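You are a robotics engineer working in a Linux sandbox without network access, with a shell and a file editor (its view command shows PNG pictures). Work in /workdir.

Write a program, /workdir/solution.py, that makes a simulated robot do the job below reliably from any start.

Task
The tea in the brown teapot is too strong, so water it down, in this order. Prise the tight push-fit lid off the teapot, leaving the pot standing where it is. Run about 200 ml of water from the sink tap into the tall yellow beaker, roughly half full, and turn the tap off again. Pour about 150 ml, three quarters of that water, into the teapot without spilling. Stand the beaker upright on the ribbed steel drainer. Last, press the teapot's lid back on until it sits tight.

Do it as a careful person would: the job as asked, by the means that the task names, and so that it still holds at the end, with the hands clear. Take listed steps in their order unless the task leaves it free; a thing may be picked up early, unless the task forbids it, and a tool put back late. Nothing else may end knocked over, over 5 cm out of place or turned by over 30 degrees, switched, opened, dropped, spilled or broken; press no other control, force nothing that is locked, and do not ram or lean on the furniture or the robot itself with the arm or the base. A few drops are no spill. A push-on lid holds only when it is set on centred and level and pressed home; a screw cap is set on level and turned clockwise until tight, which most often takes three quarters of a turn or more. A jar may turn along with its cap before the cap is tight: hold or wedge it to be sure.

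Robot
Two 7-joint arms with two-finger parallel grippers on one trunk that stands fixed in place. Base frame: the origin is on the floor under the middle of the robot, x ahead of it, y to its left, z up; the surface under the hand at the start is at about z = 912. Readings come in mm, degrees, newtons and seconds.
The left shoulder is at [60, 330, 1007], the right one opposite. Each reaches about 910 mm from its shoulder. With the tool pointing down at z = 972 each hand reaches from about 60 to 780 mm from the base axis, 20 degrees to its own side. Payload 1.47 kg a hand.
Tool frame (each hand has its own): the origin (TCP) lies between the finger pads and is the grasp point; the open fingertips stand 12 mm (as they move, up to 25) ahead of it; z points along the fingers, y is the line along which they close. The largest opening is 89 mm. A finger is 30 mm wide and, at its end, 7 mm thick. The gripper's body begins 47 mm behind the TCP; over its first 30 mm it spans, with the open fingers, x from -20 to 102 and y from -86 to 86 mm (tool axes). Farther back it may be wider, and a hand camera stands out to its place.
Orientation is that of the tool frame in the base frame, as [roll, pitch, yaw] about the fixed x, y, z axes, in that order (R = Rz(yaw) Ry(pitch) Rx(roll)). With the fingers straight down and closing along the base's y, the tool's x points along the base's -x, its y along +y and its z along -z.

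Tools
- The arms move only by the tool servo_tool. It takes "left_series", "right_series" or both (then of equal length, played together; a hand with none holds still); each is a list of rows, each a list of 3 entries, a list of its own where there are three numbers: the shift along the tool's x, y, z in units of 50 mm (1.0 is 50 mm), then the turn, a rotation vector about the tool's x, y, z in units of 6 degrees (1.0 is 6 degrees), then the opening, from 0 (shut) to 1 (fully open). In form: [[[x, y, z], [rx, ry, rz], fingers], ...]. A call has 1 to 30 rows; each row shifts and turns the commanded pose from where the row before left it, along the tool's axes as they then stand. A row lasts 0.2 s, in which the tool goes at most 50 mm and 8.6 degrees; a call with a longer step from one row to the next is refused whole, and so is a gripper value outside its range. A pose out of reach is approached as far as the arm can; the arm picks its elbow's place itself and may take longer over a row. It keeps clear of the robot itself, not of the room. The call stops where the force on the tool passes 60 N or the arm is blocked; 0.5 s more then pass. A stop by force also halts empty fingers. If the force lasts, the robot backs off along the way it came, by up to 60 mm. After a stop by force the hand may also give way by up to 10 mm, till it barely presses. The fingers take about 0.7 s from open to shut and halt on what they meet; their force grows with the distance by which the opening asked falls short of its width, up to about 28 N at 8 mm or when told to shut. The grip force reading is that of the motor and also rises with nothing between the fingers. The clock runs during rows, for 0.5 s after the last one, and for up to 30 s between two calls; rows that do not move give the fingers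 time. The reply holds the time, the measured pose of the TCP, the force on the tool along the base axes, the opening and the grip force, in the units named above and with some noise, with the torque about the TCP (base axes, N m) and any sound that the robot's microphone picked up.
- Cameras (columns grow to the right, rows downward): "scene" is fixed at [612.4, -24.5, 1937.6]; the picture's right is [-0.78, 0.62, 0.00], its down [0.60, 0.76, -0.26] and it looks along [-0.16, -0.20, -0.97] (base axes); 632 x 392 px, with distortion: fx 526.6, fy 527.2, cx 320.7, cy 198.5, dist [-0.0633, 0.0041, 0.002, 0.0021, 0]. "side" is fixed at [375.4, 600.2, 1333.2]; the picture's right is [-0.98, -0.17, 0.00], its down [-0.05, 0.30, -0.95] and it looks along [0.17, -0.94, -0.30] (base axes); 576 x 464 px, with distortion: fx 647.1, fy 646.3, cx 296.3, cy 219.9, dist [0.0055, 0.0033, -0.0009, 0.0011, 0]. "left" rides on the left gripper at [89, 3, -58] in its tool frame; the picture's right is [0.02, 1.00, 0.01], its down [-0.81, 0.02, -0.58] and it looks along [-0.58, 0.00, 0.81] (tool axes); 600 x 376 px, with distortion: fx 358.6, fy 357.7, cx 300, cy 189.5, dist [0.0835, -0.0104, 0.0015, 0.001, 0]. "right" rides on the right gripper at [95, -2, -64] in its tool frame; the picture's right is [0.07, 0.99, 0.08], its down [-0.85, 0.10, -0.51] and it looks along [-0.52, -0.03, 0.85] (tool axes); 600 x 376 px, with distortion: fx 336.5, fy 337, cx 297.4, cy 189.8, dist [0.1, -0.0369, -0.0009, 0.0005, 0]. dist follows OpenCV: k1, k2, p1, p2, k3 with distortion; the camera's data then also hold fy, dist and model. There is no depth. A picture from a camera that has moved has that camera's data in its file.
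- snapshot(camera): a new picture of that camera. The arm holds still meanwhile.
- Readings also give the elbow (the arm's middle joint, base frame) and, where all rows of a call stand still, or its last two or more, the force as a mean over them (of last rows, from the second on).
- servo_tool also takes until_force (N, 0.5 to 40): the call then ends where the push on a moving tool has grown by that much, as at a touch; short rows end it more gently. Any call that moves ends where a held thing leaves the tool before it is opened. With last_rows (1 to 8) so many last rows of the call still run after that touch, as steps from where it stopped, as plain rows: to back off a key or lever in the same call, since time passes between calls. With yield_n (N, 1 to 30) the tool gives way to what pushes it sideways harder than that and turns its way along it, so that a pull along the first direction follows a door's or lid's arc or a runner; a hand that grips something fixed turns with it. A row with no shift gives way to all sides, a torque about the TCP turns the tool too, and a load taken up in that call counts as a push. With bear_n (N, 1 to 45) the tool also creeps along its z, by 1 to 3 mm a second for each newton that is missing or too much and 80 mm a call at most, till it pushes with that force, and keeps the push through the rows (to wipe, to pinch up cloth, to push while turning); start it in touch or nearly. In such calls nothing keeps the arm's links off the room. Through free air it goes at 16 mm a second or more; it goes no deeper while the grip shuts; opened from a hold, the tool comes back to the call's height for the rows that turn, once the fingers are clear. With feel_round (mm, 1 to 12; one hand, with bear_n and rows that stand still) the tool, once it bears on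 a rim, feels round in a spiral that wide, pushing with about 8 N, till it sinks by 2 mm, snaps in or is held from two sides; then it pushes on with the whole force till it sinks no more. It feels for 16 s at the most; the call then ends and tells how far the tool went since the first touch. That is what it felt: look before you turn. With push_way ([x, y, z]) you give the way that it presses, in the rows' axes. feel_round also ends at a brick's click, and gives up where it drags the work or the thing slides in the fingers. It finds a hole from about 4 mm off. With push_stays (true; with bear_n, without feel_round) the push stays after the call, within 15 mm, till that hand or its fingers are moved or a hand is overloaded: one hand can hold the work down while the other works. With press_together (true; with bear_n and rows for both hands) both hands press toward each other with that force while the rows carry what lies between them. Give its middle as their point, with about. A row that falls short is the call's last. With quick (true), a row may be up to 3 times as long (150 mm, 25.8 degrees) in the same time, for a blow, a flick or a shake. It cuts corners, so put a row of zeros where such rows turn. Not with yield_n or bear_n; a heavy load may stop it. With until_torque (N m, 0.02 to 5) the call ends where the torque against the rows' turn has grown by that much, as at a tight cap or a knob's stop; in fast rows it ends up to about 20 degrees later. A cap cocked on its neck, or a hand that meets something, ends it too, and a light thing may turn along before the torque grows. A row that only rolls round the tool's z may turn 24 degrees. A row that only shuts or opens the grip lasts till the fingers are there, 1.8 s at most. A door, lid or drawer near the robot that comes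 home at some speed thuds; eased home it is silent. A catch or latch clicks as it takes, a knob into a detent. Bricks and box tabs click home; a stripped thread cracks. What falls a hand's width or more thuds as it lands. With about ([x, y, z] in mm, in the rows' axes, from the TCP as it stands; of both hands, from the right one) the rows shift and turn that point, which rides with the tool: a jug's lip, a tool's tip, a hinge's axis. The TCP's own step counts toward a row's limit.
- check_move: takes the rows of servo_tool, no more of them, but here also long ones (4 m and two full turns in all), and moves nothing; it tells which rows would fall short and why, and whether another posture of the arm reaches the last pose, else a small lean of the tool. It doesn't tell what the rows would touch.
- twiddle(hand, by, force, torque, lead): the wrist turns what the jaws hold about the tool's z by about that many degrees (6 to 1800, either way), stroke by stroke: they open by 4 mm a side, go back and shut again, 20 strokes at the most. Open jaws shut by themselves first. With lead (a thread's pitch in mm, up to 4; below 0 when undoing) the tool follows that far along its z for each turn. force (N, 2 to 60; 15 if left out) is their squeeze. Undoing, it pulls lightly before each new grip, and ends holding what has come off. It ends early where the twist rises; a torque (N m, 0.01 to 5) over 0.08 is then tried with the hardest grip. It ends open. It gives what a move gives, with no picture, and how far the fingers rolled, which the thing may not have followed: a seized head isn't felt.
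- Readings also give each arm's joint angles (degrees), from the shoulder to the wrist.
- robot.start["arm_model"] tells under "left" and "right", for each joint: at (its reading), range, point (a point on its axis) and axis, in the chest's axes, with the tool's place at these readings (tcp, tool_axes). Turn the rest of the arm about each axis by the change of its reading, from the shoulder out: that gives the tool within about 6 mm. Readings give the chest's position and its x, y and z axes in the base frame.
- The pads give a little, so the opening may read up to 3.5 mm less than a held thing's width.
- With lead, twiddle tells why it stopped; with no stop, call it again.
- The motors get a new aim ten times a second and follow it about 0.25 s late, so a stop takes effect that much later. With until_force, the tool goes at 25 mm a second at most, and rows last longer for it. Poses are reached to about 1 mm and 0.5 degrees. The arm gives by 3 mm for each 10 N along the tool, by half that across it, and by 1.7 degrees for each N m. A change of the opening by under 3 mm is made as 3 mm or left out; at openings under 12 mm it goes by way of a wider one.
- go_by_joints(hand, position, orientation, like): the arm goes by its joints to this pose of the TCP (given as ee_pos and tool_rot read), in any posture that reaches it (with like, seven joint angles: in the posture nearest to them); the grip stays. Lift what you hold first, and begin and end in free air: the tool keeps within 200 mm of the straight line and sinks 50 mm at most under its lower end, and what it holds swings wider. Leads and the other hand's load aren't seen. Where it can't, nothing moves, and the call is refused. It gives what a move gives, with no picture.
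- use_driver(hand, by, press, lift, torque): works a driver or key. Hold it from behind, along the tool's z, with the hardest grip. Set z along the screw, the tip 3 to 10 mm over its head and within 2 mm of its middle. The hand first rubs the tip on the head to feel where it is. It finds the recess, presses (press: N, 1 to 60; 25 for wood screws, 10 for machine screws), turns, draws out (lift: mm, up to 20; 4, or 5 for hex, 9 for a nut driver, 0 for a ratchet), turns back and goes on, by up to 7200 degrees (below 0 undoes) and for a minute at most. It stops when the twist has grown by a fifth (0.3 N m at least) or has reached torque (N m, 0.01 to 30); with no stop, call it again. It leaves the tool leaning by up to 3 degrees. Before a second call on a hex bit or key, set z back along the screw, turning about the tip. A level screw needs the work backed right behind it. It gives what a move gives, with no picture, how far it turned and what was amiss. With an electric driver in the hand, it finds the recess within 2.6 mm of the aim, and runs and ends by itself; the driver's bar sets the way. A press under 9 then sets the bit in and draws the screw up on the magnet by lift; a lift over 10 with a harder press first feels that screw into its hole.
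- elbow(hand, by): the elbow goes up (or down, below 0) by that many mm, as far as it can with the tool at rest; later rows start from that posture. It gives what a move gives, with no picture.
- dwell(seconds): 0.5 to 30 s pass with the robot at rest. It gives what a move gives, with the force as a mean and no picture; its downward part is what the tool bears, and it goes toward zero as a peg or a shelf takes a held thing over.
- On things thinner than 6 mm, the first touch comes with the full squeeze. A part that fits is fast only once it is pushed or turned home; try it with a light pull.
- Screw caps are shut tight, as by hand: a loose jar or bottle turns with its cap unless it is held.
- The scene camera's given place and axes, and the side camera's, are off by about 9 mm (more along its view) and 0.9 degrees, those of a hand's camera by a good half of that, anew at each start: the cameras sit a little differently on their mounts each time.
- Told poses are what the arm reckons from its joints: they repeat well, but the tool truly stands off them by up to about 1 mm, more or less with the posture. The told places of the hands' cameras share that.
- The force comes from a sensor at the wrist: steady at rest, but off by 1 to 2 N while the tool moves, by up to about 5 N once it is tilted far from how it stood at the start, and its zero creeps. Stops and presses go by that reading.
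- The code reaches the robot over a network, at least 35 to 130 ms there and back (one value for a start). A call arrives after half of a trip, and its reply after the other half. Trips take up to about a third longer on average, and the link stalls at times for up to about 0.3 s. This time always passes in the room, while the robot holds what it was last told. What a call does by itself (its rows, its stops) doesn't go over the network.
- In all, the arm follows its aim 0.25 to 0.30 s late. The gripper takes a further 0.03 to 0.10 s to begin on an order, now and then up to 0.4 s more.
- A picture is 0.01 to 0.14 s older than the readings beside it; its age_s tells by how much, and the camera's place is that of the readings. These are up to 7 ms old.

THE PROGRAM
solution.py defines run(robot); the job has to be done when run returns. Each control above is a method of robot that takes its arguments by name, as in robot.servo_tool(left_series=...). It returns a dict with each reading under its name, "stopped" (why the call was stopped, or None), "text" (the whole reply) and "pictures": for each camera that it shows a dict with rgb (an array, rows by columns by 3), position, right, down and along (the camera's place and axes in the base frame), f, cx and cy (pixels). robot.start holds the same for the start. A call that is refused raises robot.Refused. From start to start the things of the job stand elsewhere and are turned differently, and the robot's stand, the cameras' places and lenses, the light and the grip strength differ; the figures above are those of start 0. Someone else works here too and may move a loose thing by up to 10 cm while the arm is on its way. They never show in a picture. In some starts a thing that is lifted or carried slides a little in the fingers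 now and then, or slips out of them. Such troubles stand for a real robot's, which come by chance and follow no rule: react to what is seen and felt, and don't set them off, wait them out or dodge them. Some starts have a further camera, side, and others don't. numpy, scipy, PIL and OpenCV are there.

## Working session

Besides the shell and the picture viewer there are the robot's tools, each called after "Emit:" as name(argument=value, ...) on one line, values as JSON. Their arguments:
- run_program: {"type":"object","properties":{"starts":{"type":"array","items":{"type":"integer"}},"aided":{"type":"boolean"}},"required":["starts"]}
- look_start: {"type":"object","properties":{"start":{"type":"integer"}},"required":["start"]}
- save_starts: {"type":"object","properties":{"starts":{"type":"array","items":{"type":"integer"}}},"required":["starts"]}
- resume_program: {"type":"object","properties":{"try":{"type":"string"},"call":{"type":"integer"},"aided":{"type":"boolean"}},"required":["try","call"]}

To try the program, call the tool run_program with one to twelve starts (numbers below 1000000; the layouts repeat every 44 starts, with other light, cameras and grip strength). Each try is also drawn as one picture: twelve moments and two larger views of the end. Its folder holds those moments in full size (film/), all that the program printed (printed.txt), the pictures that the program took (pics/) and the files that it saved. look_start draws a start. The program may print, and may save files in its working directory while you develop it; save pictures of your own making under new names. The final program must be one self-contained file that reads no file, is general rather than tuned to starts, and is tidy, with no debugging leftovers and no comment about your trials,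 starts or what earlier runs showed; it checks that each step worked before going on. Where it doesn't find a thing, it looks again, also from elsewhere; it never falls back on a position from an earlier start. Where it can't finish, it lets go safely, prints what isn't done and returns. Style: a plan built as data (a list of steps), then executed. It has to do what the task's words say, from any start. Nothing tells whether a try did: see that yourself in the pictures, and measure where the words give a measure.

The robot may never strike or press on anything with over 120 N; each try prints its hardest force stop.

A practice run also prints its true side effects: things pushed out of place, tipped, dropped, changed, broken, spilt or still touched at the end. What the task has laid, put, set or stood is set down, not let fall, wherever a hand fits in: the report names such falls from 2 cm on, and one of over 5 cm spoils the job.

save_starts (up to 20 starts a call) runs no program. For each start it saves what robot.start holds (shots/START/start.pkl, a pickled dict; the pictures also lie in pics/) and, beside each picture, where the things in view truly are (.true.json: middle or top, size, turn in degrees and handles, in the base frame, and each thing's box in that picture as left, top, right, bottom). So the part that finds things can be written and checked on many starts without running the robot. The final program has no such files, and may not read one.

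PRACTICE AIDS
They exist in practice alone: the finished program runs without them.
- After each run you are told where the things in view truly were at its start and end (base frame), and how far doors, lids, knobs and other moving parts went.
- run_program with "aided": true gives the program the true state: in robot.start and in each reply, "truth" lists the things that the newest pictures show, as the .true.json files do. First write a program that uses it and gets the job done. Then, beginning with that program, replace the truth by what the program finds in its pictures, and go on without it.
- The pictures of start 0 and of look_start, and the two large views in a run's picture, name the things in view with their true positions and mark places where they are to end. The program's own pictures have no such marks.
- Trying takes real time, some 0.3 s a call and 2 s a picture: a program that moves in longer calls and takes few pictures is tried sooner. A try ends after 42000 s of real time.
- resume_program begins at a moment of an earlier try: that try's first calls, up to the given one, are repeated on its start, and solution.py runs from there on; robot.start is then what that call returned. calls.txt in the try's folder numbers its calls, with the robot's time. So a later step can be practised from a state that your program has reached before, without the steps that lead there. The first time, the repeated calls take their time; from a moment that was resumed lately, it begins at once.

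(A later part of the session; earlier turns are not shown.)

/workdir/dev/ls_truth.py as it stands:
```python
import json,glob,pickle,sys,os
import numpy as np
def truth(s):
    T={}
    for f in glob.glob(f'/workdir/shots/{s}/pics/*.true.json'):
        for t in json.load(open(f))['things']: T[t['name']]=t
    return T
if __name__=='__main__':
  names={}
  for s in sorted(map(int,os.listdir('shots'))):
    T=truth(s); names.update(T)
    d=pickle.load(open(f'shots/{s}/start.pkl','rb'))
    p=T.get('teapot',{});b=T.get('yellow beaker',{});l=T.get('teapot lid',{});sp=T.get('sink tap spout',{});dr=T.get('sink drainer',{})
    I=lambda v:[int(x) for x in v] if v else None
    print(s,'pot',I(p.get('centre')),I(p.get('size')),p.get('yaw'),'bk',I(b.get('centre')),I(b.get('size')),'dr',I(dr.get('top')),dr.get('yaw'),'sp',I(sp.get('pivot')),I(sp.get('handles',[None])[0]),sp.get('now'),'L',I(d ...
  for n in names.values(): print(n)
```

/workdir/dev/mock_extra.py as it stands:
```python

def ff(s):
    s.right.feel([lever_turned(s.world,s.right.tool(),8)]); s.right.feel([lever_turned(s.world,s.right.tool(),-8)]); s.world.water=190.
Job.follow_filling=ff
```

```bash
cd /workdir && cat src/i_eyes.py src/j_strokes.py
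```

```text
# ---------------------------------------------------------------- keeping track of things

@dataclass
class Sighting:
    """Where a camera saw a point of a standing thing. Sightings at one stand share a number."""
    thing: Thing
    view: View
    offset: np.ndarray
    seen_at: np.ndarray
    weight: np.ndarray
    stand: int = 0


class Eyes:
    """Keeps the things' places, the drainer's height and the cameras' mounts true to the pictures."""

    def __init__(self, world):
        self.world, self.sightings, self.stands = world, [], np.zeros((0, 2))
        self.told_top = world.top

    def view(self, hand, picture=None):
        return View(hand.camera, picture or hand.picture(), np.vstack([each.bulk() for each in self.world.hands]))

    def watch(self, hand, target, azimuths, elevations, distances, through=()):
        """Take a picture of the target from one of these sides, the earlier ones preferred."""
        hand.back_out()
        if not hand.load:
            hand.grip(FULL_OPENING)
        blockers = np.vstack([self.world.balls(through), self.world.other(hand).bulk()])
        squint = np.degrees(np.arcsin(-hand.lens[0, 2]))
        strokes = []
        for choice in itertools.product(*map(enumerate, (azimuths, elevations, distances))):
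            ranks, (azimuth, elevation, distance) = zip(*choice)
            axes = aim(azimuth, elevation - squint)
            eye = target - distance * axes @ hand.lens[:3, 2]
            hidden = np.max(np.linspace(45, 0, 12) - ball_gaps(np.linspace(target, eye, 12), blockers), initial=0)
            strokes.append(Stroke([pose(eye - axes @ hand.lens[:3, 3], axes)],
                                  np.dot(ranks, [0.3, 0.8, 0.4]) + hidden / 8))
        reach(self.world, hand, strokes)
        return self.view(hand)

    def unhidden(self, view, thing, frame):
        """The view without what lies before the thing or would blend with it."""
        others = [other for other in self.world.things if other is not thing]
        balls = np.vstack([view.robot_balls, self.world.balls([thing.name])])
        nearer = length(balls[:, :3] - view.eye()) < length(carry(frame, thing.profile[-1, 1] * UP) - view.eye()) + 15
        return view.behind(np.vstack([balls[nearer]] + [other.bulk() for other in others if other.colour == thing.colour]))

    def search(self, thing, views):
        """Look for a standing thing all over the drainer."""
        centre = carry(self.world.sink, [np.mean(FREE_DRAINER[:2]), np.mean(FREE_DRAINER[2:]), 0])
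        clear = [self.unhidden(view, thing, pose(centre)) for view in views]
        was = thing.frame
        for thing.frame in colour_spots(thing, clear, centre, (280, 250)):
            if any([self.sight(thing, view) for view in views]):
                return True
        thing.frame = was
        return False

    def locate(self, thing, view):
        """The best fit for a standing thing round where it was."""
        was = pose([*thing.foot()[:2], self.world.top])
        guesses = [was, *colour_spots(thing, [self.unhidden(view, thing, was)], was[:3, 3], (125, 125))]
        return max((fit_outline(thing, [self.unhidden(view, thing, guess)], guess, guess, [30, 30, 12, 0, 0, 0])
                    for guess in guesses), key=lambda fit: len(fit.points) * fit.share)

    def sight(self, thing, view):
        """Take a standing thing's place from the view; tells whether the view shows it."""
        fit = self.locate(thing, view)
        if not fit.good():
            return False
        point = fit.points.mean(axis=0)
        axes, ray = view.frame()[:3, :3], point - view.eye()
        slanting = thing is self.world.pot and thing.covered and -unit(ray)[2] < 0.98
        doubt = (np.linalg.inv(fit.firmness[:3, :3]) + np.outer(ray, ray) * (0.015 if slanting else 0.007) ** 2
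                 + np.eye(3) * ((1.5 if slanting else 0.4) ** 2 + (0.001 * length(ray)) ** 2))
        weight = np.linalg.cholesky(np.linalg.inv(doubt)).T @ axes
        self.record(Sighting(thing, view, point - fit.frame[:3, 3], ray @ axes, weight), fit.frame[:2, 3])
        return True

    def record(self, sighting, place):
        """Add a sighting at the thing's last stand, or at a new one where it doesn't agree with that."""
        earlier = [old.stand for old in self.sightings if old.thing is sighting.thing]
        before = self.adjusted().cost if earlier else 0.0
        self.sightings.append(sighting)
        if earlier and not sighting.thing.handled:
            sighting.stand = earlier[-1]
            solution = self.adjusted()
            if solution.cost < before + 12 or length(place - self.stands[sighting.stand]) < 0.02 * length(sighting.seen_at):
                return self.adopt(solution.x, sighting)
        sighting.stand, self.stands = len(self.stands), np.vstack([self.stands, place])
        return self.adopt(self.adjusted().x, sighting)

    def adjusted(self):
        """The mounts, the drainer's height and the stands that agree best with all sightings."""
        told, offsets, seen_at, weights, stands, cameras = (np.array(column) for column in zip(*(
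            (each.view.told, each.offset, each.seen_at, each.weight, each.stand, HANDS.index(each.view.camera.name))
            for each in self.sightings)))

        def misses(values):
            mounts, top, places = values[:12].reshape(2, 6), values[12], values[13:].reshape(-1, 2)
            frames = told @ np.array([nudged(np.eye(4), mount) for mount in mounts])[cameras]
            points = np.column_stack([places[stands], np.full(len(stands), top)]) + offsets
            local = np.einsum("ni,nij->nj", points - frames[:, :3, 3], frames[:, :3, :3])
            return np.r_[np.einsum("nij,nj->ni", weights, local - seen_at).ravel(),
                         (mounts / MOUNT_DOUBT).ravel(), (top - self.told_top) / 12]

        start = np.r_[self.world.left.camera.mount, self.world.right.camera.mount, self.world.top, self.stands.ravel()]
        return least_squares(misses, start, loss="soft_l1", f_scale=3)

    def adopt(self, values, sighting):
        world, thing = self.world, sighting.thing
        world.left.camera.mount, world.right.camera.mount = values[:12].reshape(2, 6)
        world.top = world.sink[2, 3] = world.neck[2, 3] = values[12]
        self.stands = values[13:].reshape(-1, 2)
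        thing.frame = pose([*self.stands[sighting.stand], world.top])
        thing.handled = thing.fallen = False
        if thing is world.pot:
            thing.frame = self.pot_turned(thing.frame, [old.view for old in self.sightings if old.stand == sighting.stand])
            if thing.covered:
                world.lid.frame = pose(thing.foot() + LID_SEAT_HEIGHT * UP)

    @staticmethod
    def pot_turned(frame, views):
        frames = placements(frame, yaws=span(180, 2))
        points = POT_ARMS[:, :3] @ frames[:, :3, :3].transpose(0, 2, 1) + frame[:3, 3]
        votes = sum(view.sample(view.colours["brown"] - 0.5, view.pixels(points)).sum(axis=1) for view in views)
        return frames[ndimage.gaussian_filter1d(votes, 1.5, mode="wrap").argmax()]

    def unmoved(self, thing, view, within):
        """Whether the view shows the thing where it was thought to be."""
        was = thing.foot().copy()
        return self.sight(thing, view) and length(thing.foot() - was) < within

    def check_others(self, view):
        """Raise Moved if the view shows a standing thing well away from its place."""
        world = self.world
        for thing in world.things:
            if not thing.hand and not (thing is world.lid and world.pot.covered):
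                fit = self.locate(thing, view)
                if fit.good() and length((fit.frame - thing.frame)[:2, 3]) > 20:
                    self.sight(thing, view)
                    raise Moved(f"the {thing.name} is not where it was")

    def mouth_is_open(self, view):
        """Whether the pot's mouth looks much darker than the glaze round it."""
        view, shades = view.behind(view.robot_balls), []
        for profile in ([(20, POT_HEIGHT), (33, POT_HEIGHT)], [(50, 115), (56, 107)]):
            pixels = view.pixels(carry(self.world.pot.frame, lathe(profile)))
            shades.append(view.sample(view.rgb[..., 0], pixels)[view.sample(view.open, pixels) > 0.9])
        if min(map(len, shades)) < 6:
            raise Failed("the teapot's mouth is out of sight")
        return np.percentile(shades[0], 70) < 0.7 * np.median(shades[1])

    def settle_load(self, hand, views):
        """Measure how the load lies in the fingers, where it may have slid or swung; tells whether it shows."""
        thing, tool = hand.load, hand.tool()
        grip = tool @ pose([0, 0, KNOB_DEPTH if thing is self.world.lid else 0])
        clear = [self.unhidden(view, thing, thing.pose()) for view in views]
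        fit = max((fit_outline(thing, clear, tool @ between_fingers(thing.frame), grip, doubt, reaches)
                   for doubt, reaches in (([5, 0.7, 5, 0.7, 3, 0.7], (6, 4, 3, 2, 2)),
                                          ([12, 0.7, 12, 0.7, 8, 0.7], (20, 14, 10, 6, 4, 3, 2, 2)))),
                  key=lambda fit: round(len(fit.points) / 5))
        if fit.good():
            thing.frame = np.linalg.inv(tool) @ fit.frame
        return fit.good()


# ---------------------------------------------------------------- the ways of doing each thing

KNOB_DEPTH, KNOB_OPENING, LID_LEANS = 16.5, 48.0, (0, 12, 24, 36, 48)
BEAKER_GRASP_HEIGHT, CARRY_HEIGHT = 78.0, 150.0
LEVER_OPENING = 36.0


def raised(frame, by):
    return shifted(frame, by * UP)


def backed(frame, by):
    return frame @ pose([0, 0, -by])


def bearing(hand, place):
    return azimuth_of(place - hand.arm.shoulder)


def lean_of(frame):
    return np.degrees(np.arccos(np.clip(frame[2, 2], -1, 1)))


def standing(hand, foot, azimuth):
    """The tool's pose that has its load upright on this foot, with the tool along the azimuth."""
    inverse = np.linalg.inv(hand.load.frame)
    return pose(foot, turn(UP * (azimuth - 90 - azimuth_of(inverse[:3, 1])))) @ inverse


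def knob_grasp(foot, azimuth, lean):
    axes = aim(azimuth, 90 - lean)
    return pose(foot + KNOB_HEIGHT * UP - axes @ [-min(0.4 * lean, 9), 0, KNOB_DEPTH], axes)


def knob_strokes(hand, foot, leans):
    """Down onto the knob of a lid with this foot, for leans with their costs. The note is (azimuth, lean)."""
    strokes = []
    for lean, swerve in itertools.product(leans, span(120, 30)):
        note = (bearing(hand, foot) + swerve, lean)
        grasp = knob_grasp(foot, *note)
        strokes.append(Stroke([raised(grasp, 110), raised(grasp, 8)], leans[lean] + abs(swerve) / 90, note))
    return strokes


def side_grasp(foot, azimuth, pitch):
    return pose(foot + BEAKER_GRASP_HEIGHT * UP, aim(azimuth, pitch))


def side_strokes(foot):
    """Down behind a beaker with this foot, round it and up. The note is (azimuth, pitch)."""
    strokes = []
    for pitch, azimuth in itertools.product((15, 21), span(75, 15) - 45):
        grasp = side_grasp(foot, azimuth, pitch)
        frames = [raised(backed(grasp, 70), 110), backed(grasp, 70), grasp, raised(grasp, CARRY_HEIGHT)]
        strokes.append(Stroke(frames, (pitch - 15) / 4 + abs(azimuth + 50) / 90, (azimuth, pitch)))
    return strokes


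def rim_grasp(foot, azimuth, lean):
    return pose(foot + (BEAKER_HEIGHT - 14) * UP, aim(azimuth, 90 - lean))


def rim_strokes(hand, foot):
    """Down over the rim of a beaker with this foot. The note is (azimuth, lean)."""
    strokes = []
    for lean, swerve in itertools.product((0, 15, 30), span(120, 20)):
        note = (bearing(hand, foot) + swerve, lean)
        grasp = rim_grasp(foot, *note)
        strokes.append(Stroke([raised(grasp, CARRY_HEIGHT), grasp], lean / 15 + abs(swerve) / 90, note))
    return strokes


def filling_strokes(world):
    """Over the bowl, down into it and under the spout, with the stream clear of the hand's camera."""
    hand, outlet = world.left, carry(world.neck, OUTLET)
    strokes = []
    for swerve in span(30, 10):
        azimuth = azimuth_of(world.sink[:3, 0]) - 35 + swerve
        eye = carry(standing(hand, np.zeros(3), azimuth), hand.lens[:3, 3])
        ahead = np.clip(42 + eye @ heading(azimuth), 4, 18)
        under = standing(hand, outlet - ahead * heading(azimuth) - (eye[2] + 30) * UP, azimuth)
        before = shifted(under, -75 * heading(azimuth))
        above = raised(before, world.top + CARRY_HEIGHT + BEAKER_GRASP_HEIGHT - before[2, 3])
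        strokes.append(Stroke([above, before, under], abs(swerve) / 30))
    return strokes


def lever_turned(world, frame, angle):
    return turned(frame, carry(world.sink, LEVER_PIVOT), -angle * world.sink[:3, 1])


def lever_grasp(world, azimuth, pitch):
    return backed(pose(carry(world.sink, LEVER_HANDLE), aim(azimuth_of(world.sink[:3, 0]) + azimuth, pitch)), 8)


def lever_strokes(world):
    """Onto the tap's lever and along its swing. The note is (azimuth, pitch)."""
    strokes = []
    for note in itertools.product(span(50, 10) + 10, (20, 30, 38, 43)):
        grasp = lever_grasp(world, *note)
        frames = [raised(backed(grasp, 90), 40), backed(grasp, 60), grasp, lever_turned(world, grasp, 11)]
        strokes.append(Stroke(frames, abs(note[0] - 15) / 20 + abs(note[1] - 35) / 20, note))
    return strokes


@dataclass
class Pour:
    """A way to tip the beaker over the pot: the tool's azimuth, the water's, and the lip's height."""
    world: World
    azimuth: float
    way: float
    height: float

    def tool(self, tilt):
        toward = heading(self.way)
        lip = (self.world.pot.foot() - np.interp(tilt, [0, 50, 85], [30, 7, 5]) * toward
               + (POT_HEIGHT + np.interp(tilt, [0, 55, 85], [CARRY_HEIGHT + 5, self.height, 20])) * UP)
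        upright = standing(self.world.left, lip - BEAKER_RADIUS * toward - BEAKER_HEIGHT * UP, self.azimuth)
        return turned(upright, lip, tilt * np.cross(UP, toward))

    def frames(self, start, end):
        return [self.tool(tilt) for tilt in np.linspace(start, end, int(abs(end - start) / 6) + 2)]


def pouring_strokes(world):
    strokes = []
    for azimuth, aside, height in itertools.product(span(60, 15) - 45, (-105, -85, -65, -45, 45, 65, 85, 105), (44, 56, 84)):
        pour = Pour(world, azimuth, azimuth + aside, height)
        strokes.append(Stroke(pour.frames(0, 86), (height - 44) / 12 + ((abs(aside) - 85) / 25) ** 2, pour))
    return strokes
```

```bash
cd /workdir && cat src/k_job.py
```

```text
# ---------------------------------------------------------------- the steps

FILL_ML, POURED_SHARE = 200.0, 0.75
# The beaker keeps 50 ml at this tilt, and this much less for each further degree.
TILT_FOR_50_ML, ML_PER_DEGREE = 77.0, 7.0
# Where the lid is tried round the place at which the pot's mouth was seen.
SEAT_OFFSETS = np.vstack([np.zeros(3), ring(3.5, 0, 6), ring(6.8, 0, 11)])


class Job:
    """The actions of the plan. Each raises Failed where it didn't work, and skips what is done already."""

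    def __init__(self, robot):
        self.world = World(robot)
        self.eyes = Eyes(self.world)
        self.link, self.left, self.right = self.world.link, self.world.left, self.world.right
        self.pot, self.lid, self.beaker = self.world.things
        self.overviews = [self.eyes.view(hand, robot.start["pictures"].get(hand.name)) for hand in self.world.hands]
        self.tap_views = []
        self.lever = None
        self.filled = 0.0

    def reach(self, hand, strokes, **surroundings):
        return reach(self.world, hand, strokes, **surroundings)

    def park(self, hand):
        places = [[x, hand.side * y, self.world.top + z] for x, y, z in ((380, 340, 400), (330, 400, 470), (250, 450, 400))]
        if length(hand.tool()[:3, 3] - places).min() > 10:
            self.reach(hand, [Stroke([pose(place, aim(-10 * hand.side, 70))], cost) for cost, place in enumerate(places)])

    def clear_hands(self):
        for hand in (self.right, self.left):
            self.park(hand)

    # ---- looking

    def survey(self):
        """Find the sink, the teapot and the beaker, from one more pair of places at each try."""
        world, swerve = self.world, 8 * (len(self.overviews) - 2)
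        world.sink = None
        for hand in world.hands:
            azimuths = -hand.side * (np.array([35, 45, 25]) + swerve)
            self.overviews.append(self.eyes.watch(hand, np.array([640, 0, world.top]), azimuths, [55, 62], [580, 640]))
        views = [view.behind(view.robot_balls) for view in self.overviews]
        sink, lead = find_sink(views, world.top)
        if lead < 1.1:
            raise Failed("the sink was not found")
        self.settle_tap(views, sink)
        for thing in (self.beaker, self.pot):
            if thing.frame is None and not self.eyes.search(thing, self.overviews):
                raise Failed(f"the {thing.name} was not found")

    def look_closer(self):
        """See the tap and the beaker from near with both cameras, which also settles their mounts."""
        world = self.world
        for hand, azimuths in ((self.left, [-15, -30, 0]), (self.right, [35, 20, 50])):
            view = self.eyes.watch(hand, carry(world.sink, [-45, 40, 150]), azimuths, [35, 45], [370, 430], ["tap", "lever"])
            self.tap_views.append(view.behind(view.robot_balls))
            self.find(self.beaker, hand, [60, 75, 45])
            if hand is self.left:
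                self.park(hand)
        self.settle_tap(self.tap_views, world.sink)

    def settle_tap(self, views, sink):
        sink = fit_tap(views, sink)
        views = self.tap_views + [view.behind(view.robot_balls) for view in self.overviews]
        self.world.sink, self.world.neck = sink, fit_neck(views, sink)

    def look_at(self, thing, hand, elevations, distances=(230, 290, 360)):
        top = np.r_[thing.foot()[:2], self.world.top + thing.profile[-1, 1]]
        azimuths = bearing(hand, top) + np.array([0, 25, -25, 50, -50])
        return self.eyes.watch(hand, top, azimuths, elevations, distances, [thing.name, "lid"])

    def find(self, thing, hand, elevations):
        """See afresh where a thing stands: from near where it was, from farther off, then all over the drainer."""
        for distances in ((230, 290, 360), (430, 500)):
            with contextlib.suppress(NoWay):
                if self.eyes.sight(thing, self.look_at(thing, hand, elevations, distances)):
                    return
        middle = carry(self.world.sink, [-210, -140, 0])
        for swerve in (0, 30, -30):
            azimuths = bearing(hand, middle) + swerve + np.array([0, 10, -10])
            view = self.eyes.watch(hand, middle, azimuths, [75, 60], [520, 450], ["teapot", "lid", "beaker"])
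            if self.eyes.search(thing, [view]):
                return
        raise Failed(f"the {thing.name} was not found standing on the drainer")

    def confirm(self, thing, hand, within):
        """Check from where the hand is that the thing has not been moved; gives the view."""
        view = self.eyes.view(hand)
        if not self.eyes.unmoved(thing, view, within):
            raise Moved(f"the {thing.name} is not where it was")
        return view

    def set_down(self, hand, spot, azimuth, opening):
        """From above a free spot: lower the load till it stands, and let go."""
        top = hand.tool()[2, 3]
        view = self.eyes.view(hand)
        self.eyes.check_others(view)
        self.eyes.settle_load(hand, [view])
        hand.glide([raised(standing(hand, spot, azimuth), 25)], mm=25)
        hand.way_out = [(top - hand.tool()[2, 3]) * UP]
        self.eyes.settle_load(hand, [self.eyes.view(hand)])
        down = standing(hand, spot, azimuth)
        touched = hand.feel([raised(down, 15), raised(down, -15)], mm=2.5, until_force=3.5)
        if not touched or hand.tool()[2, 3] > down[2, 3] + 8:
            raise Failed(f"the {hand.load.name} did not come to stand on the drainer")
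        hand.release(opening)

    # ---- the lid

    def trace_lid(self):
        """After a slip, see whether the lid lies on the pot or on the drainer."""
        if self.lid.fallen:
            self.lid.frame = pose([*self.lid.foot()[:2], self.world.top])
            self.pot.covered = not self.eyes.mouth_is_open(self.look_at(self.pot, self.right, [90, 84, 70]))
            if not self.pot.covered:
                self.find(self.lid, self.right, [85, 70, 55])
            self.lid.fallen = False

    def leans_at(self, feet, without):
        """The leans of the grasp with which the lid can be set on one of these feet, and what each costs."""
        planner, costs = Planner(self.world, self.right, KNOB_OPENING, without), {}
        for lean in LID_LEANS:
            strokes = planner.ranked([stroke for foot in feet for stroke in knob_strokes(self.right, foot, {lean: lean / 12})])
            costs[lean] = min([row[0] for row in planner.postures(strokes[:10])], default=40)
        return costs

    def grasp_knob(self, leans):
        hand, seen = self.right, self.pot if self.pot.covered else self.lid
        hand.grip(KNOB_OPENING)
        note = self.reach(hand, knob_strokes(hand, self.lid.foot(), leans), without=[seen.name, "lid"]).note
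        self.confirm(seen, hand, 8)
        hand.glide([raised(knob_grasp(self.lid.foot(), *note), 35)])
        hand.way_out = [90 * UP]
        self.confirm(seen, hand, 6)
        grasp = knob_grasp(self.lid.foot(), *note)
        if hand.feel([raised(grasp, 25), grasp], until_force=6):
            hand.glide([raised(hand.tool(), 5)])
        hand.take(self.lid)
        if self.pot.covered:
            self.pot.covered, self.pot.handled = False, True
            hand.feel([raised(hand.tool(), 12)], mm=1.5)
        hand.back_out()

    def prise_lid_off(self):
        self.trace_lid()
        if self.pot.covered:
            self.find(self.pot, self.right, [90, 84, 70])
            self.grasp_knob(self.leans_at([spot for spot, _ in self.world.free_spots(self.lid, LID_RADIUS + 8)], ["lid"]))
            self.confirm(self.pot, self.right, 15)

    def lay_lid_down(self):
        hand, strokes = self.right, []
        if hand.load is not self.lid:
            return

        def spot_cost(spot, gap):
            return max(60 - gap, 0) / 20 + max(200 - length(spot - self.beaker.foot()), 0) / 50

        for (spot, gap), swerve in itertools.product(self.world.free_spots(self.lid, LID_RADIUS + 8), span(90, 30)):
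            note = (spot, bearing(hand, spot) + swerve)
            down = standing(hand, *note)
            strokes.append(Stroke([raised(down, 160), raised(down, 8)], spot_cost(spot, gap) + abs(swerve) / 90, note))
        self.set_down(hand, *self.reach(hand, strokes, opening=KNOB_OPENING).note, KNOB_OPENING)
        hand.back_out()
        self.eyes.sight(self.lid, self.eyes.view(hand))

    def pick_lid_up(self):
        hand = self.right
        if hand.load is self.lid:
            return
        self.park(self.left)
        self.trace_lid()
        self.find(self.pot, hand, [90, 80, 70])
        if not self.pot.covered:
            self.find(self.lid, hand, [85, 70, 55])
        self.grasp_knob(self.leans_at([self.pot.foot() + LID_SEAT_HEIGHT * UP], ["teapot", "lid"]))

    def press_lid_on(self):
        hand = self.right

        def seated(azimuth):
            return standing(hand, self.pot.foot() + LID_SEAT_HEIGHT * UP, azimuth)

        self.eyes.settle_load(hand, [self.eyes.view(hand)])
        straight = bearing(hand, self.pot.foot())
        strokes = [Stroke([raised(seated(each), 70), seated(each)], abs(each - straight) / 90, each)
                   for each in straight + span(90, 30)]
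        azimuth = self.reach(hand, strokes, opening=KNOB_OPENING, without=["teapot"]).note
        self.eyes.settle_load(hand, [self.confirm(self.pot, hand, 8)])
        hand.glide([raised(seated(azimuth), 40)])
        hand.way_out = [70 * UP]
        self.eyes.settle_load(hand, [self.confirm(self.pot, hand, 6)])
        self.link.sounds.clear()
        seat = seated(azimuth)
        if not self.press_home(seat, (14, 22)) and not self.press_home(self.feel_for_seat(seat), (14, 25, 35, 44)):
            raise Failed("the lid does not sit tight")
        hand.release(KNOB_OPENING)
        self.pot.covered = self.pot.handled = True
        hand.back_out()
        if not self.link.lid_is_tight():
            raise Failed("the lid came loose again")

    def touch_pot(self, seat):
        """Rest the lid lightly on the pot; gives the tool's height there."""
        hand = self.right
        hand.glide([raised(hand.tool(), 6), raised(seat, 8)], mm=10)
        hand.feel([raised(seat, -20)], mm=2, until_force=3)
        return hand.tool()[2, 3]

    def press_home(self, seat, forces):
        """Press harder and harder till the lid snaps, then ease off; tells whether it did."""
        self.touch_pot(seat)
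        for force in forces:
            if not self.link.lid_is_tight():
                self.right.bear_down(force)
        self.right.bear_down(3)
        return self.link.lid_is_tight()

    def feel_for_seat(self, seat):
        """Where the lid is centred, its tight fit holds it a little higher than it lies elsewhere."""
        heights = np.array([self.touch_pot(shifted(seat, offset)) for offset in SEAT_OFFSETS])
        return shifted(seat, SEAT_OFFSETS[heights >= (np.median(heights) + heights.max()) / 2].mean(axis=0))

    # ---- the beaker

    def make_room_for_beaker(self):
        """Lift the beaker by its rim to where the left hand can get round it."""
        hand, world, strokes = self.right, self.world, []
        spots = [spot for spot, _ in world.free_spots(self.beaker, 40, 35)]
        tester = Planner(world, self.left, FULL_OPENING, ["beaker"])
        costs = [min([row[0] for row in tester.postures(tester.ranked(side_strokes(spot))[:4])], default=np.inf)
                 for spot in spots]
        self.park(self.left)
        self.find(self.beaker, hand, [85, 70, 55])
        note = self.reach(hand, rim_strokes(hand, self.beaker.foot()), without=["beaker"]).note
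        self.confirm(self.beaker, hand, 8)
        hand.glide([raised(rim_grasp(self.beaker.foot(), *note), 45)])
        hand.way_out = [120 * UP]
        self.confirm(self.beaker, hand, 6)
        grasp = rim_grasp(self.beaker.foot(), *note)
        hand.glide([raised(grasp, 38), grasp], until_force=4)
        hand.take(self.beaker)
        for (spot, cost), swerve in itertools.product(zip(spots, costs), span(90, 30)):
            note = (spot, bearing(hand, spot) + swerve)
            down = standing(hand, *note)
            strokes.append(Stroke([raised(down, CARRY_HEIGHT), raised(down, 8)], cost + abs(swerve) / 90, note))
        self.set_down(hand, *self.reach(hand, strokes, opening=FULL_OPENING).note, FULL_OPENING)
        self.park(hand)

    def approach_beaker(self):
        self.find(self.beaker, self.left, [55, 70, 40])
        return self.reach(self.left, side_strokes(self.beaker.foot()), without=["beaker"]).note

    def pick_beaker_up(self):
        hand = self.left
        if hand.load is self.beaker:
            return
        self.stand_beaker()
        self.park(self.right)
        try:
            note = self.approach_beaker()
        except NoWay:
            self.make_room_for_beaker()
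            note = self.approach_beaker()
        self.eyes.check_others(self.confirm(self.beaker, hand, 8))
        hand.glide([backed(side_grasp(self.beaker.foot(), *note), 70)])
        hand.way_out = [CARRY_HEIGHT * UP]
        self.confirm(self.beaker, hand, 6)
        grasp = side_grasp(self.beaker.foot(), *note)
        hand.glide([backed(grasp, 55), grasp], mm=20)
        self.confirm(self.beaker, hand, 6)
        hand.take(self.beaker)
        hand.back_out()

    def stand_beaker(self):
        hand, strokes = self.beaker.hand, []
        if not hand:
            return
        self.park(self.world.other(hand))

        def spot_cost(spot, gap):
            return max(60 - gap, 0) / 15 + length(spot - hand.arm.shoulder) / 200

        for (spot, gap), swerve in itertools.product(self.world.free_spots(self.beaker, 55), span(60, 20)):
            note = (spot, bearing(hand, spot) - 10 + swerve)
            down = standing(hand, *note)
            strokes.append(Stroke([raised(down, CARRY_HEIGHT + 5), down, raised(backed(down, 25), 10)], spot_cost(spot, gap) + abs(swerve) / 90, note))
        self.set_down(hand, *self.reach(hand, strokes, opening=FULL_OPENING).note, FULL_OPENING)
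        hand.way_out.insert(0, 10 * UP - 25 * hand.tool()[:3, 2])
        hand.back_out()

    def check_beaker(self):
        """See that the beaker stands upright within the drainer, and set it down anew if it doesn't."""
        if self.beaker.fallen or not self.eyes.sight(self.beaker, self.eyes.view(self.left)):
            self.find(self.beaker, self.left, [55, 70, 40])
        x, y, _ = carry(np.linalg.inv(self.world.sink), self.beaker.foot())
        if np.min((np.array([x, x, y, y]) - FREE_DRAINER) * [1, -1, 1, -1]) < 30:
            self.pick_beaker_up()
            raise Failed("the beaker stood at the drainer's edge")

    # ---- the water

    def hold_under_tap(self):
        hand = self.left
        self.eyes.settle_load(hand, [self.eyes.view(hand)])
        self.settle_tap(self.tap_views, self.world.sink)
        frames = self.reach(hand, filling_strokes(self.world), without=["tap"]).frames
        hand.glide(frames, mm=22)
        hand.way_out = list(np.diff([frame[:3, 3] for frame in frames[::-1]], axis=0))

    def face_lever(self):
        """Bring the right hand before the tap's lever and see exactly where that is; gives the grasp on it."""
        hand, world = self.right, self.world
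        hand.back_out()
        hand.grip(LEVER_OPENING)
        stroke = self.reach(hand, lever_strokes(world), without=["lever"])
        hand.glide(stroke.frames[:2])
        view = self.eyes.view(hand)
        self.tap_views.append(view.behind(view.robot_balls))
        world.sink, _ = best_placement(self.tap_views, TAP_BODY, world.sink, xs=span(4, 0.5), ys=span(4, 0.5))
        hand.way_out = [-60 * hand.tool()[:3, 2], (stroke.frames[0] - stroke.frames[1])[:3, 3]]
        return lever_grasp(world, *stroke.note)

    def gauge(self, expected):
        """The water that the left hand's camera sees in the beaker, or None."""
        view = self.eyes.view(self.left)
        return water_in(view, self.beaker.pose(), expected) if self.eyes.settle_load(self.left, [view]) else None

    def weigh(self, seconds):
        """The middle of the time taken, and what the left hand bears in grams, from a zero that creeps."""
        now = self.link.wait(seconds)
        self.left.check_load()
        return now - seconds / 2, -self.left.reading("mean force")[2] / 9.81e-3

    def follow_filling(self):
        """With the lever in hand: open it to a gentle flow, follow the level and close it in time."""
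        hand, world = self.right, self.world
        angle, flow, weights = 0.0, 0.0, []
        zeros = [self.weigh(1)[1] - world.water] * 3
        while world.water + 3 * flow < FILL_ML:
            if not angle or len(weights) > 2 and flow < 2.5:
                step = 2.0 if angle else 5.5
                angle, weights = angle + step, []
                if angle > 22:
                    raise Failed("no water runs into the beaker")
                hand.feel([lever_turned(world, hand.tool(), step)], degrees=2)
            if hand.width() < LEVER_WIDTH - 5:
                raise Failed("the lever slipped out of the fingers")
            seconds = np.clip((FILL_ML - world.water) / max(flow, 5) / 3 - 0.5, 0.5, 4 if len(weights) > 2 else 1.5)
            weights.append(self.weigh(seconds))
            flow = np.polyfit(*np.transpose(weights[-6:]), 1)[0] if len(weights) > 1 else flow
            weight = weights[-1][1] + flow * seconds / 2
            seen = self.gauge(weight - np.median(zeros[-3:])) if world.water > 40 else None
            zeros += [] if seen is None else [weight - seen]
            world.water = weight - np.median(zeros[-3:])
        spare = (FILL_ML - world.water) / max(flow, 1) - 1.6
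        if spare > 0.1:
            self.link.wait(spare)
        hand.feel([lever_turned(world, hand.tool(), -angle - 2)], degrees=4)

    def run_water(self):
        hand = self.right
        self.shut_tap()
        if self.world.water > FILL_ML - 12:
            return
        self.lever = self.face_lever()
        try:
            hand.glide([backed(self.lever, 35), self.lever], until_force=8)
            hand.grip(0.0)
            if abs(hand.width() - LEVER_WIDTH) > 5:
                raise Failed("the fingers missed the tap's lever")
            self.follow_filling()
        finally:
            self.shut_tap()

    def shut_tap(self):
        """Push the lever against its stop with the shut fingertips, and see that the level stays."""
        hand, wallward = self.right, self.world.sink[:3, 0] if self.lever is not None else None
        for force in () if self.lever is None else (18, 28, 40):
            if not hand.way_out:
                self.lever = self.face_lever()
            hand.grip(LEVER_OPENING)
            ready = shifted(backed(self.lever, 20), -(force + 6) * wallward)
            hand.feel([ready])
            hand.grip(0.0)
            hand.feel([shifted(ready, (1.5 * force + 16) * wallward)], until_force=force)
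            hand.feel([ready])
            if self.level_stays():
                self.lever = None
                return hand.back_out()
        if self.lever is not None:
            raise Failed("the tap still runs")

    def level_stays(self):
        if self.left.load is not self.beaker:
            return True
        weight, level = self.weigh(1)[1], self.gauge(self.world.water + 20)
        self.link.wait(4)
        gain, later = self.weigh(1)[1] - weight, self.gauge(self.world.water + 20)
        if self.world.water < 40 or level is None or later is None:
            return gain < 8
        self.world.water = later
        return later - level < 2.5

    def check_level(self):
        self.filled = self.world.water
        if self.filled < FILL_ML - 12:
            raise Failed("there is too little water in the beaker")

    def watch_pour(self, pour):
        """Place the right hand's camera so that it sees pot and beaker, clear of the left hand's swing."""
        hand, mouth = self.right, self.pot.foot() + POT_HEIGHT * UP
        gripper = self.left.arm.hand_balls(self.left.width())
        self.world.reserved = np.vstack([carry_balls(frame, gripper) for frame in pour.frames(30, 86)[::2]]) + [0, 0, 0, 15]
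        try:
            azimuths = bearing(hand, mouth) + np.array([20, 0, 40, -20, 60])
            return self.eyes.watch(hand, mouth + 30 * UP, azimuths, [50, 65, 35], [330, 400, 480], ["teapot", "beaker"])
        finally:
            self.world.reserved = np.zeros((0, 4))

    def pour(self):
        hand, world = self.left, self.world
        keep = self.filled - POURED_SHARE * (self.filled + FILL_ML) / 2
        if world.water < keep + 10:
            return
        self.find(self.pot, self.right, [90, 80, 70])
        self.park(self.right)
        pour = self.reach(hand, pouring_strokes(world)).note
        view = self.watch_pour(pour)
        tilt, deepest = 0.0, TILT_FOR_50_ML - (keep - 50) / ML_PER_DEGREE
        try:
            for goal in (30.0, 50.0, None):
                if not self.eyes.unmoved(self.pot, view, 8):
                    raise Moved("the teapot is not where it was")
                self.eyes.settle_load(hand, [view, self.eyes.view(hand)])
                if goal:
                    frames, tilt = pour.frames(tilt, goal), goal
                    hand.glide(frames, mm=20, degrees=4)
                    view = self.eyes.view(self.right)
            for _ in range(4):
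                hand.glide(pour.frames(tilt, deepest), mm=20, degrees=1.6)
                self.link.wait(1.2)
                hand.glide(pour.frames(deepest, tilt), mm=20, degrees=6)
                self.link.wait(1)
                seen = self.gauge(keep + 15)
                world.water = keep if seen is None else seen
                if world.water < keep + 10:
                    return
                deepest = min(deepest + (world.water - keep) / ML_PER_DEGREE, 86)
            raise Failed("too much water stayed in the beaker")
        finally:
            if hand.load:
                hand.glide(pour.frames(lean_of(self.beaker.pose()), 0), mm=20, degrees=4)


# ---------------------------------------------------------------- the plan

@dataclass(frozen=True)
class Step:
    """A part of the job. Where one of its actions fails, they are gone through again."""
    what: str
    actions: tuple
    tries: int = 5


PLAN = [
    Step("find the sink, the teapot and the beaker", (Job.survey,)),
    Step("look at the tap", (Job.look_closer,)),
    Step("prise the lid off the teapot", (Job.prise_lid_off, Job.lay_lid_down)),
    Step("run 200 ml of water into the beaker and turn the tap off",
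         (Job.pick_beaker_up, Job.hold_under_tap, Job.run_water, Job.check_level)),
    Step("pour three quarters of the water into the teapot", (Job.pick_beaker_up, Job.pour)),
    Step("stand the beaker on the drainer", (Job.stand_beaker, Job.check_beaker)),
    Step("press the lid back on", (Job.pick_lid_up, Job.press_lid_on)),
    Step("take the hands clear", (Job.clear_hands,)),
]
# What is still done where a step of the plan has failed for good.
WINDING_UP = [
    Step("turn the tap off", (Job.shut_tap,), 2),
    Step("set the beaker down", (Job.stand_beaker,), 2),
    Step("set the lid down", (Job.lay_lid_down,), 2),
    Step("take the hands clear", (Job.clear_hands,), 2),
]


def carry_out(step, job):
    for _ in range(step.tries):
        try:
            for action in step.actions:
                action(job)
            return True
        except Failed as trouble:
            print(f"{step.what}: {trouble}")
    return False


def run(robot):
    job = Job(robot)
    left_over = list(itertools.dropwhile(lambda step: carry_out(step, job), PLAN))
    if left_over:
        left_over = left_over[:-1] + [step for step in WINDING_UP if not carry_out(step, job)]
    print("Not done: " + "; ".join(step.what for step in left_over) if left_over else "Done.")
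```

```bash
cd /workdir && cat dev/ed.py dev/build.py dev/debug.py && wc -l dev/mock.py && nproc
```

```text
def sub(f,a,b):
    f='/workdir/'+f; s=open(f).read(); assert s.count(a)==1,(f,s.count(a),a); open(f,'w').write(s.replace(a,b))
def between(f,a,b,new):
    f='/workdir/'+f; s=open(f).read(); i=s.index(a); j=s.index(b,i+1) if b else len(s); open(f,'w').write(s[:i]+new+s[j:])
import glob,sys,pickle,base64
src=''.join(open(f).read() for f in sorted(glob.glob('/workdir/src/*.py')))
for a in sys.argv[1:]:
    if ':' in a:
        run,name=a.split(':'); call,i,_,st=[x for x in pickle.load(open(f'/workdir/runs/{run}/states.pkl','rb')) if name in(x[2],str(x[0]))][0]
        src+='\nRESUME=%r\n'%base64.b64encode(pickle.dumps((i,st))); print('resume at call',call)
    else: src+='\n\n'+open(f'/workdir/dev/{a}.py').read()
open('/workdir/solution.py','w').write(src)
# ---- development harness (not part of the final program)
import pickle, sys, traceback, time
np.set_printoptions(precision=1, suppress=True, linewidth=200)
class Recorder:
    def __init__(s, robot):
        s.robot, s.start, s.Refused = robot, robot.start, robot.Refused
        s.log = [('start', {}, robot.start, [])]; s.truth = {t['name']: t for t in robot.start.get('truth') or []}; s.fresh = {}
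    def __getattr__(s, name):
        def call(**k):
            who = [f.name for f in traceback.extract_stack() if f.name in Job.__dict__]
            try: rep = getattr(s.robot, name)(**k)
            except s.Refused as e:
                s.log.append((name, k, str(e), who)); print('  #REFUSED', len(s.log) - 1, name, str(e)[:150], np.round(k.get('like', 0))); raise
            s.log.append((name, k, rep, who))
            if name == 'snapshot': s.fresh = {t['name']: t for t in rep.get('truth') or []}
            s.truth.update({t['name']: t for t in rep.get('truth') or []})
            h = k.get('hand') or ('left' if 'left_series' in k else 'right')
            if rep.get('stopped') or rep.get('heard'):
                print('  #', len(s.log) - 1, who[-1:], name, h, (rep.get('stopped') or '')[:110].replace('the force on the tool changed by as much as was asked; the commanded pose now', 'force'), rep.get('heard'), rep.get(h + '_contact_force'))
            if name == 'go_by_joints' and np.abs(np.array(rep[h + '_joint angles']) - k['like']).max() > 5:
                print('  #posture', len(s.log) - 1, np.array(k['like']), rep[h + '_joint angles'])
            return rep
        return call
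def true_foot(rec, thing):
    t = rec.fresh.get({'teapot': 'teapot', 'lid': 'teapot lid', 'beaker': 'yellow beaker'}[thing.name])
    if not t or thing.frame is None: return None
    if thing.name == 'teapot': return thing.foot() - (np.array(t['centre']) + 2.3 * heading(t['yaw']) - 61 * UP), t.get('tilt')
    return carry(thing.pose(), UP * (17 if thing.name == 'lid' else 62.5)) - t['centre'], t.get('tilt')
def instrument(rec):
    sight, settle, feel = Eyes.sight, Eyes.settle_load, Hand.feel
    def sight2(s, thing, view, *a, **k):
        ok = sight(s, thing, view, *a, **k); print('  .sight', len(rec.log) - 1, thing.name, view.camera.name, ok, thing.foot(), 'stand', s.sightings[-1].stand if ok else None, true_foot(rec, thing)); return ok
    def settle2(s, hand, views, *a, **k):
        r = settle(s, hand, views, *a, **k); t = hand.load; print('  .load', len(rec.log) - 1, t.name, len(views), r, t.frame[:3, 3], round(np.degrees(np.arctan2(t.frame[0, 2], t.frame[2, 2])), 1), 'lean', round(lean_of(t.pose()), 1), true_foot(rec, t)); return r
    def feel2(s, frames, *a, **k):
        q = s.joints()[None]
        for T in trace([s.tool(), *frames], 25, 5): q, _ = s.arm.approach(q, T[None], 4)
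        r = feel(s, frames, *a, **k)
        if np.abs(q[0] - s.joints()).max() > 10 and not r: print('  #drift', len(rec.log) - 1, s.name, q[0], s.joints())
        return r
    gauge, reach1 = Job.gauge, Job.reach
    def gauge2(s, e):
        r = gauge(s, e); print('  .gauge', len(rec.log) - 1, s.link.readings['t'], 'exp %.0f' % e, r and round(r, 1), s.right.force()); return r
    def reach2(s, hand, strokes, **k):
        r = reach1(s, hand, strokes, **k); n = r.note
        if n is not None: print('  .reach', len(rec.log) - 1, hand.name, np.hstack((n.azimuth, n.way - n.azimuth, n.height) if isinstance(n, Pour) else n if isinstance(n, tuple) else [n]).round())
        return r
    Job.gauge, Job.reach = gauge2, reach2
    Eyes.sight, Eyes.settle_load, Hand.feel = sight2, settle2, feel2
PACKS = {}
def pack(v):
    if id(v.picture) not in PACKS: PACKS[id(v.picture)] = v, (v.camera.name, dict(v.picture, rgb=cv2.imencode('.jpg', v.picture['rgb'], [1, 80])[1]), v.robot_balls)
    return PACKS[id(v.picture)][1]
def dump_state(job):
    w = job.world; plain = lambda o: {k: copy.deepcopy(v) for k, v in vars(o).items() if v is None or isinstance(v, (np.ndarray, float, int, np.number, np.bool_)) or k in ('way_out',)}
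    return dict(job=plain(job), world=plain(w), eyes=plain(job.eyes), things=[(plain(t), t.hand and t.hand.name) for t in w.things], hands=[(plain(h), plain(h.camera)) for h in w.hands],
                sightings=[(w.things.index(s.thing), pack(s.view), plain(s)) for s in job.eyes.sightings], taps=[pack(v) for v in job.tap_views])
def load_state(job, st):
    w = job.world; H = {h.name: h for h in w.hands}
    vars(job).update(st['job']); vars(w).update(st['world']); vars(job.eyes).update(st['eyes'])
    for h, (a, b) in zip(w.hands, st['hands']): vars(h).update(a); vars(h.camera).update(b)
    for t, (a, h) in zip(w.things, st['things']):
        vars(t).update(a)
        if h: t.hand = H[h]; H[h].load = t
    unpack = lambda p: View(H[p[0]].camera, dict(p[1], rgb=cv2.imdecode(p[1]['rgb'], 1)), p[2])
    job.eyes.sightings = [Sighting(w.things[i], unpack(v), **a) for i, v, a in st['sightings']]
    job.tap_views = [unpack(p).behind(p[2]) for p in st['taps']]
RESUME = None
_run = run
def run(robot):
    global REC, JOB
    REC = rec = Recorder(robot); instrument(rec); states = []
    if RESUME:
        import base64
        first, st = pickle.loads(base64.b64decode(RESUME)); init = Job.__init__
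        def init2(s, r): init(s, r); load_state(s, st)
        Job.__init__ = init2; robot.start.setdefault('pictures', {})
    def wrap(i, f):
        def act(job):
            global JOB; JOB = job
            if RESUME and (i, f.__name__) != first and not states: return
            states.append((len(rec.log) - 1, (i, f.__name__), f.__name__, dump_state(job))); print('==', len(rec.log) - 1, f.__name__, job.link.readings['t'], 'water %.0f' % job.world.water)
            return getattr(Job, f.__name__)(job)
        return act
    for i, step in enumerate(PLAN): PLAN[i] = replace(step, actions=[wrap(i, f) for f in step.actions])
    out = sys.stdout
    if getattr(robot, 'replay', False) is not True: sys.stdout = open('trace.txt', 'w', buffering=1)
    try: _run(rec)
    except Exception: traceback.print_exc(file=sys.stdout)
    finally:
        pickle.dump(states, open('states.pkl', 'wb'))
        if getattr(robot, 'replay', False) is not True: pickle.dump([(n, k, r if isinstance(r, str) else dict(r, pictures={c: dict(p, rgb=None) for c, p in (r.get('pictures') or {}).items()}), w) for n, k, r, w in rec.log], open('log.pkl', 'wb'))
90 dev/mock.py
2
```

```bash
cd /workdir && cat dev/mock.py && cat dev/summ.py dev/lidsum.py
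```

```text
"""kinematic mock: checks that the planner finds ways on every layout"""
import os; os.environ['OMP_NUM_THREADS']=os.environ['OPENBLAS_NUM_THREADS']='1'
import sys,glob,pickle,time,traceback
sys.path.insert(0,'/workdir/dev')
from ls_truth import truth
for f in sorted(glob.glob('/workdir/src/*.py')): exec(compile(open(f).read(),f,'exec'))
np.set_printoptions(precision=1,suppress=True,linewidth=200)
LAY=pickle.load(open('/workdir/dev/layouts.pkl','rb'))
class Mock:
    class Refused(Exception): pass
    def __init__(s,n):
        s.start=pickle.load(open(f'/workdir/shots/{n}/start.pkl','rb')); s.r={k:v for k,v in s.start.items()}; s.calls=0; s.swings=0; s.wet=0
    def set(s,h,q):
        T=s.hands[h].arm.tools(q[None])[0]; s.r[h+'_joint angles']=q; s.r[h+'_ee_pos']=T[:3,3]
        with warnings.catch_warnings():
            warnings.simplefilter('ignore'); s.r[h+'_tool_rot']=Rotation.from_matrix(T[:3,:3]).as_euler('xyz',degrees=True)
    def rep(s,dt,**k): s.r['t']+=dt; s.calls+=1; return dict(s.r,**{'stopped':None,'heard':None,**k})
    def servo_tool(s,**k):
        h='left' if 'left_series' in k else 'right'; H=s.hands[h]; q=H.joints()[None]; T=H.tool()
        for sh,ro,op in k[h+'_series']:
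            assert length(np.array(sh))<=1.001 and length(np.array(ro))*6<=8.6
            T=T@pose(np.array(sh)*50,turn(np.array(ro)*6)); q,e=H.arm.approach(q,T[None],6)
        s.set(h,q[0]); fr=[f.name for f in traceback.extract_stack()]
        if op>0: s.r[h+'_grip_width']=op*89
        elif 'take' in fr: s.r[h+'_grip_width']=25 if 'grasp_knob' in fr else 70
        elif 'grip' in fr: s.r[h+'_grip_width']=12 if 'shut_tap' not in fr else 0
        stop='until_force' in k and 'glide' not in fr and 'grasp_knob' not in fr and 'prise_lid_off' not in fr
        return s.rep(.2*len(k[h+'_series'])+.6,stopped='force' if stop else None,heard='snap' if 'bear_down' in fr else None)
    def go_by_joints(s,hand,position,orientation,like):
        s.swings+=1; s.wet+=hand=='left' and s.job.world.water>0 and s.job.left.load is not None
        d=np.abs(np.array(like)-s.hands[hand].joints()).max(); s.set(hand,np.array(like)); return s.rep(d/45+1)
    def dwell(s,seconds): return s.rep(seconds+.6,**{h+'_mean force':[0,0,0] for h in HANDS})
    def snapshot(s,camera): s.pics=getattr(s,'pics',0)+1; return dict(pictures=s.start['pictures'],stopped=None)
def why(world,hand,st,k):
    p=Planner(world,hand,**k); q=hand.joints()[None]; best=(99,); path=[st.frames[0]]+trace(st.frames,15,5); q,_=p.arm.approach(q,path[0][None],30); em=0
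    allb=['teapot','lid','beaker','tap','lever']; wo=list(k.get('without',()))+([hand.load.name] if hand.load else [])
    for i,T in enumerate(path):
        q,e=p.arm.approach(q,T[None],6); em=max(em,e[0]); c,r=p.arm.balls(q,p.hand_balls); c=c[0]; r=r+p.margins
        G={n:ball_gaps(c,world.balls([x for x in allb if x!=n])) for n in allb if n not in wo}; G['other']=ball_gaps(c,world.other(hand).bulk())-8
        if world.sink is not None: G.update({n:box_gaps(carry(np.linalg.inv(world.sink),c),np.array([b])) for n,b in KITCHEN.items()})
        for n,g in G.items():
            g=g-r; g[p.own:]+=np.where(g[p.own:]>5,99,0); j=g.argmin(); nl=len(p.arm.link_balls)
            best=min(best,(round(min(g[j],98)),n,f'link{p.arm.carriers[j]}' if j<nl else str(p.hand_balls[j-nl].round().astype(int)),f'{i}/{len(path)}'))
    return best,round(em)
def trial(n,verbose=False,jit=0):
    global fit_neck,find_sink,fit_tap,best_placement
    L=LAY[n%44]; m=Mock(n%44); S=L['sink']; P={'teapot':L['pot'].copy(),'beaker':pose(L['bk'])}
    if n>=44:
        rng=np.random.default_rng(n); k=['teapot','beaker'][n//44%2]; o=P[k].copy()
        for _ in range(999):
            P[k]=shifted(o,heading(rng.uniform(0,360))*rng.uniform(40,100)); x,y,_=carry(np.linalg.inv(S),P[k][:3,3]); B=carry_balls(P['teapot'],POT_BALLS)
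            if -375<x<-60 and (-235 if k=='teapot' else -275)<y<-20 and (length(B[:,:2]-P['beaker'][:2,3])-B[:,3]).min()>48: break
    find_sink=lambda v,t:(S.copy(),2); fit_tap=lambda v,s:S.copy(); fit_neck=lambda v,s:S@pose(0,turn(UP*128)); best_placement=lambda v,t,f,**k:(f,1)
    def sight(self,th,view):
        self.world.top=S[2,3]
        if th.frame is None: th.frame=P[th.name].copy()
        if th.name=='teapot' and th.covered: self.world.lid.frame=pose(th.foot()+119*UP)
        return True
    class FV:
        robot_balls=None
        def behind(s,b): return s
    Eyes.sight=Eyes.search=sight; Eyes.settle_load=Eyes.check_others=Eyes.mouth_is_open=lambda *a,**k:True; Eyes.view=lambda s,h,p=None:(p or h.picture(),FV())[1]
    Job.gauge=lambda s,*a:50. if 'pour' in [f.name for f in traceback.extract_stack()] else 200.
    if os.path.exists('/workdir/dev/mock_extra.py'): exec(open('/workdir/dev/mock_extra.py').read(),globals())
    job=Job(m); m.job=job; m.hands={h.name:h for h in job.world.hands}; t0=time.time(); notes=[]
    global reach
    real=reach
    def spy(world,hand,strokes,**k):
        t=time.time(); sw=m.swings
        try: st=real(world,hand,strokes,**k)
        except NoWay:
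            if verbose:
                for x in strokes[::max(1,len(strokes)//12)]: print('   no',x.note if isinstance(x.note,tuple) else '',why(world,hand,x,k))
            raise
        c=Planner(world,hand,**k).follow([st.frames],np.array([0]),hand.joints()[None])[0][0]
        who=[f.name for f in traceback.extract_stack() if f.name not in('reach','spy')][-1]; nt=st.note
        if isinstance(nt,Pour): nt=(nt.azimuth,nt.way-nt.azimuth,nt.height)
        nt=None if nt is None or not isinstance(nt,(tuple,float)) else np.round([x for x in np.atleast_1d(np.array(nt,object)) if np.ndim(x)==0]).astype(int).tolist()
        if verbose: print('  ',who,hand.name,nt,round(c,1),hand.joints(),'swings',m.swings-sw,round(time.time()-t,1),why(world,hand,st,k))
        if c>2.5 or who in('pour','face_lever','approach_beaker','make_room_for_beaker'): notes.append(f'{who[:11]}{nt or ""}{c:.1f}'.replace(' ',''))
        return st
    reach=spy; res='ok'
    try:
        for step in PLAN:
            for action in step.actions: action(job)
    except Failed as e: res=f'FAIL {action.__name__} {[f.name for f in traceback.extract_tb(e.__traceback__)][2:-1]}: {e}'
    finally: reach=real
    print(n,res,f't{m.r["t"]:.0f} c{m.calls} p{m.pics} sw{m.swings} wet{m.wet} cpu{time.time()-t0:.0f}',*notes,flush=True)
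if __name__=='__main__':
    for n in eval(sys.argv[1]): trial(n,len(sys.argv)>2)
import sys,glob,re
for d in sorted(glob.glob(f'/workdir/runs/{sys.argv[1]}_*'),key=lambda d:int(d.split('start')[1])):
    try: L=open(d+'/trace.txt').read().split('\n')
    except OSError: print(d,'no trace'); continue
    w=[l.split()[-1] for l in L if re.match(r'== \d+ (check_level|stand_beaker)',l)]
    print(d.split('_')[-1],'water',w,'touches',sum('touch_pot' in l for l in L),'unseen',[l.split()[1]+l.split()[2][0] for l in L if l.startswith('  .sight') and 'False' in l and int(l.split()[1])>6],'noload',[l.split()[1]+l.split()[2][0] for l in L if l.startswith('  .load') and 'False' in l],'nogauge',sum(l.startswith('  .gauge') and 'None' in l for l in L))
    for l in L:
        if l and not l.startswith(('==','  .','Done')) and not (l.startswith('  # ') and (re.search(r"(set_down|touch_pot|shut_tap).*: force .? ?None",l) or re.search(r"grasp_knob.*right  pop |press_home.*right  snap ",l))): print('     ',l[:170])
import sys,glob,pickle,numpy as np
np.set_printoptions(precision=0,suppress=True,linewidth=250)
for d in sorted(glob.glob(f'/workdir/runs/{sys.argv[1]}_*'),key=lambda d:int(d.split('start')[1])):
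    log=pickle.load(open(d+'/log.pkl','rb')); out=[]; off=None; pull=0
    for i,(n,k,r,w) in enumerate(log):
        if isinstance(r,str): continue
        if 'follow_filling' in w and n=='servo_tool': pull=max(pull,r['right_contact_force'][0])
        T={t['name']:t for t in r.get('truth') or []}
        if 'teapot' not in T or 'teapot lid' not in T: continue
        rel=np.array(T['teapot lid']['centre'])-T['teapot']['centre']
        if off is None: off=rel
        if k.get('bear_n')==14 or (k.get('bear_n') and r.get('heard')): out.append(f"{i}:{k['bear_n']}N{(rel-off).astype(int).tolist()}t{T['teapot lid'].get('tilt')}{'*' if r.get('heard') else ''}")
    print(d.split('_')[-1],'pull',pull,*out)
```

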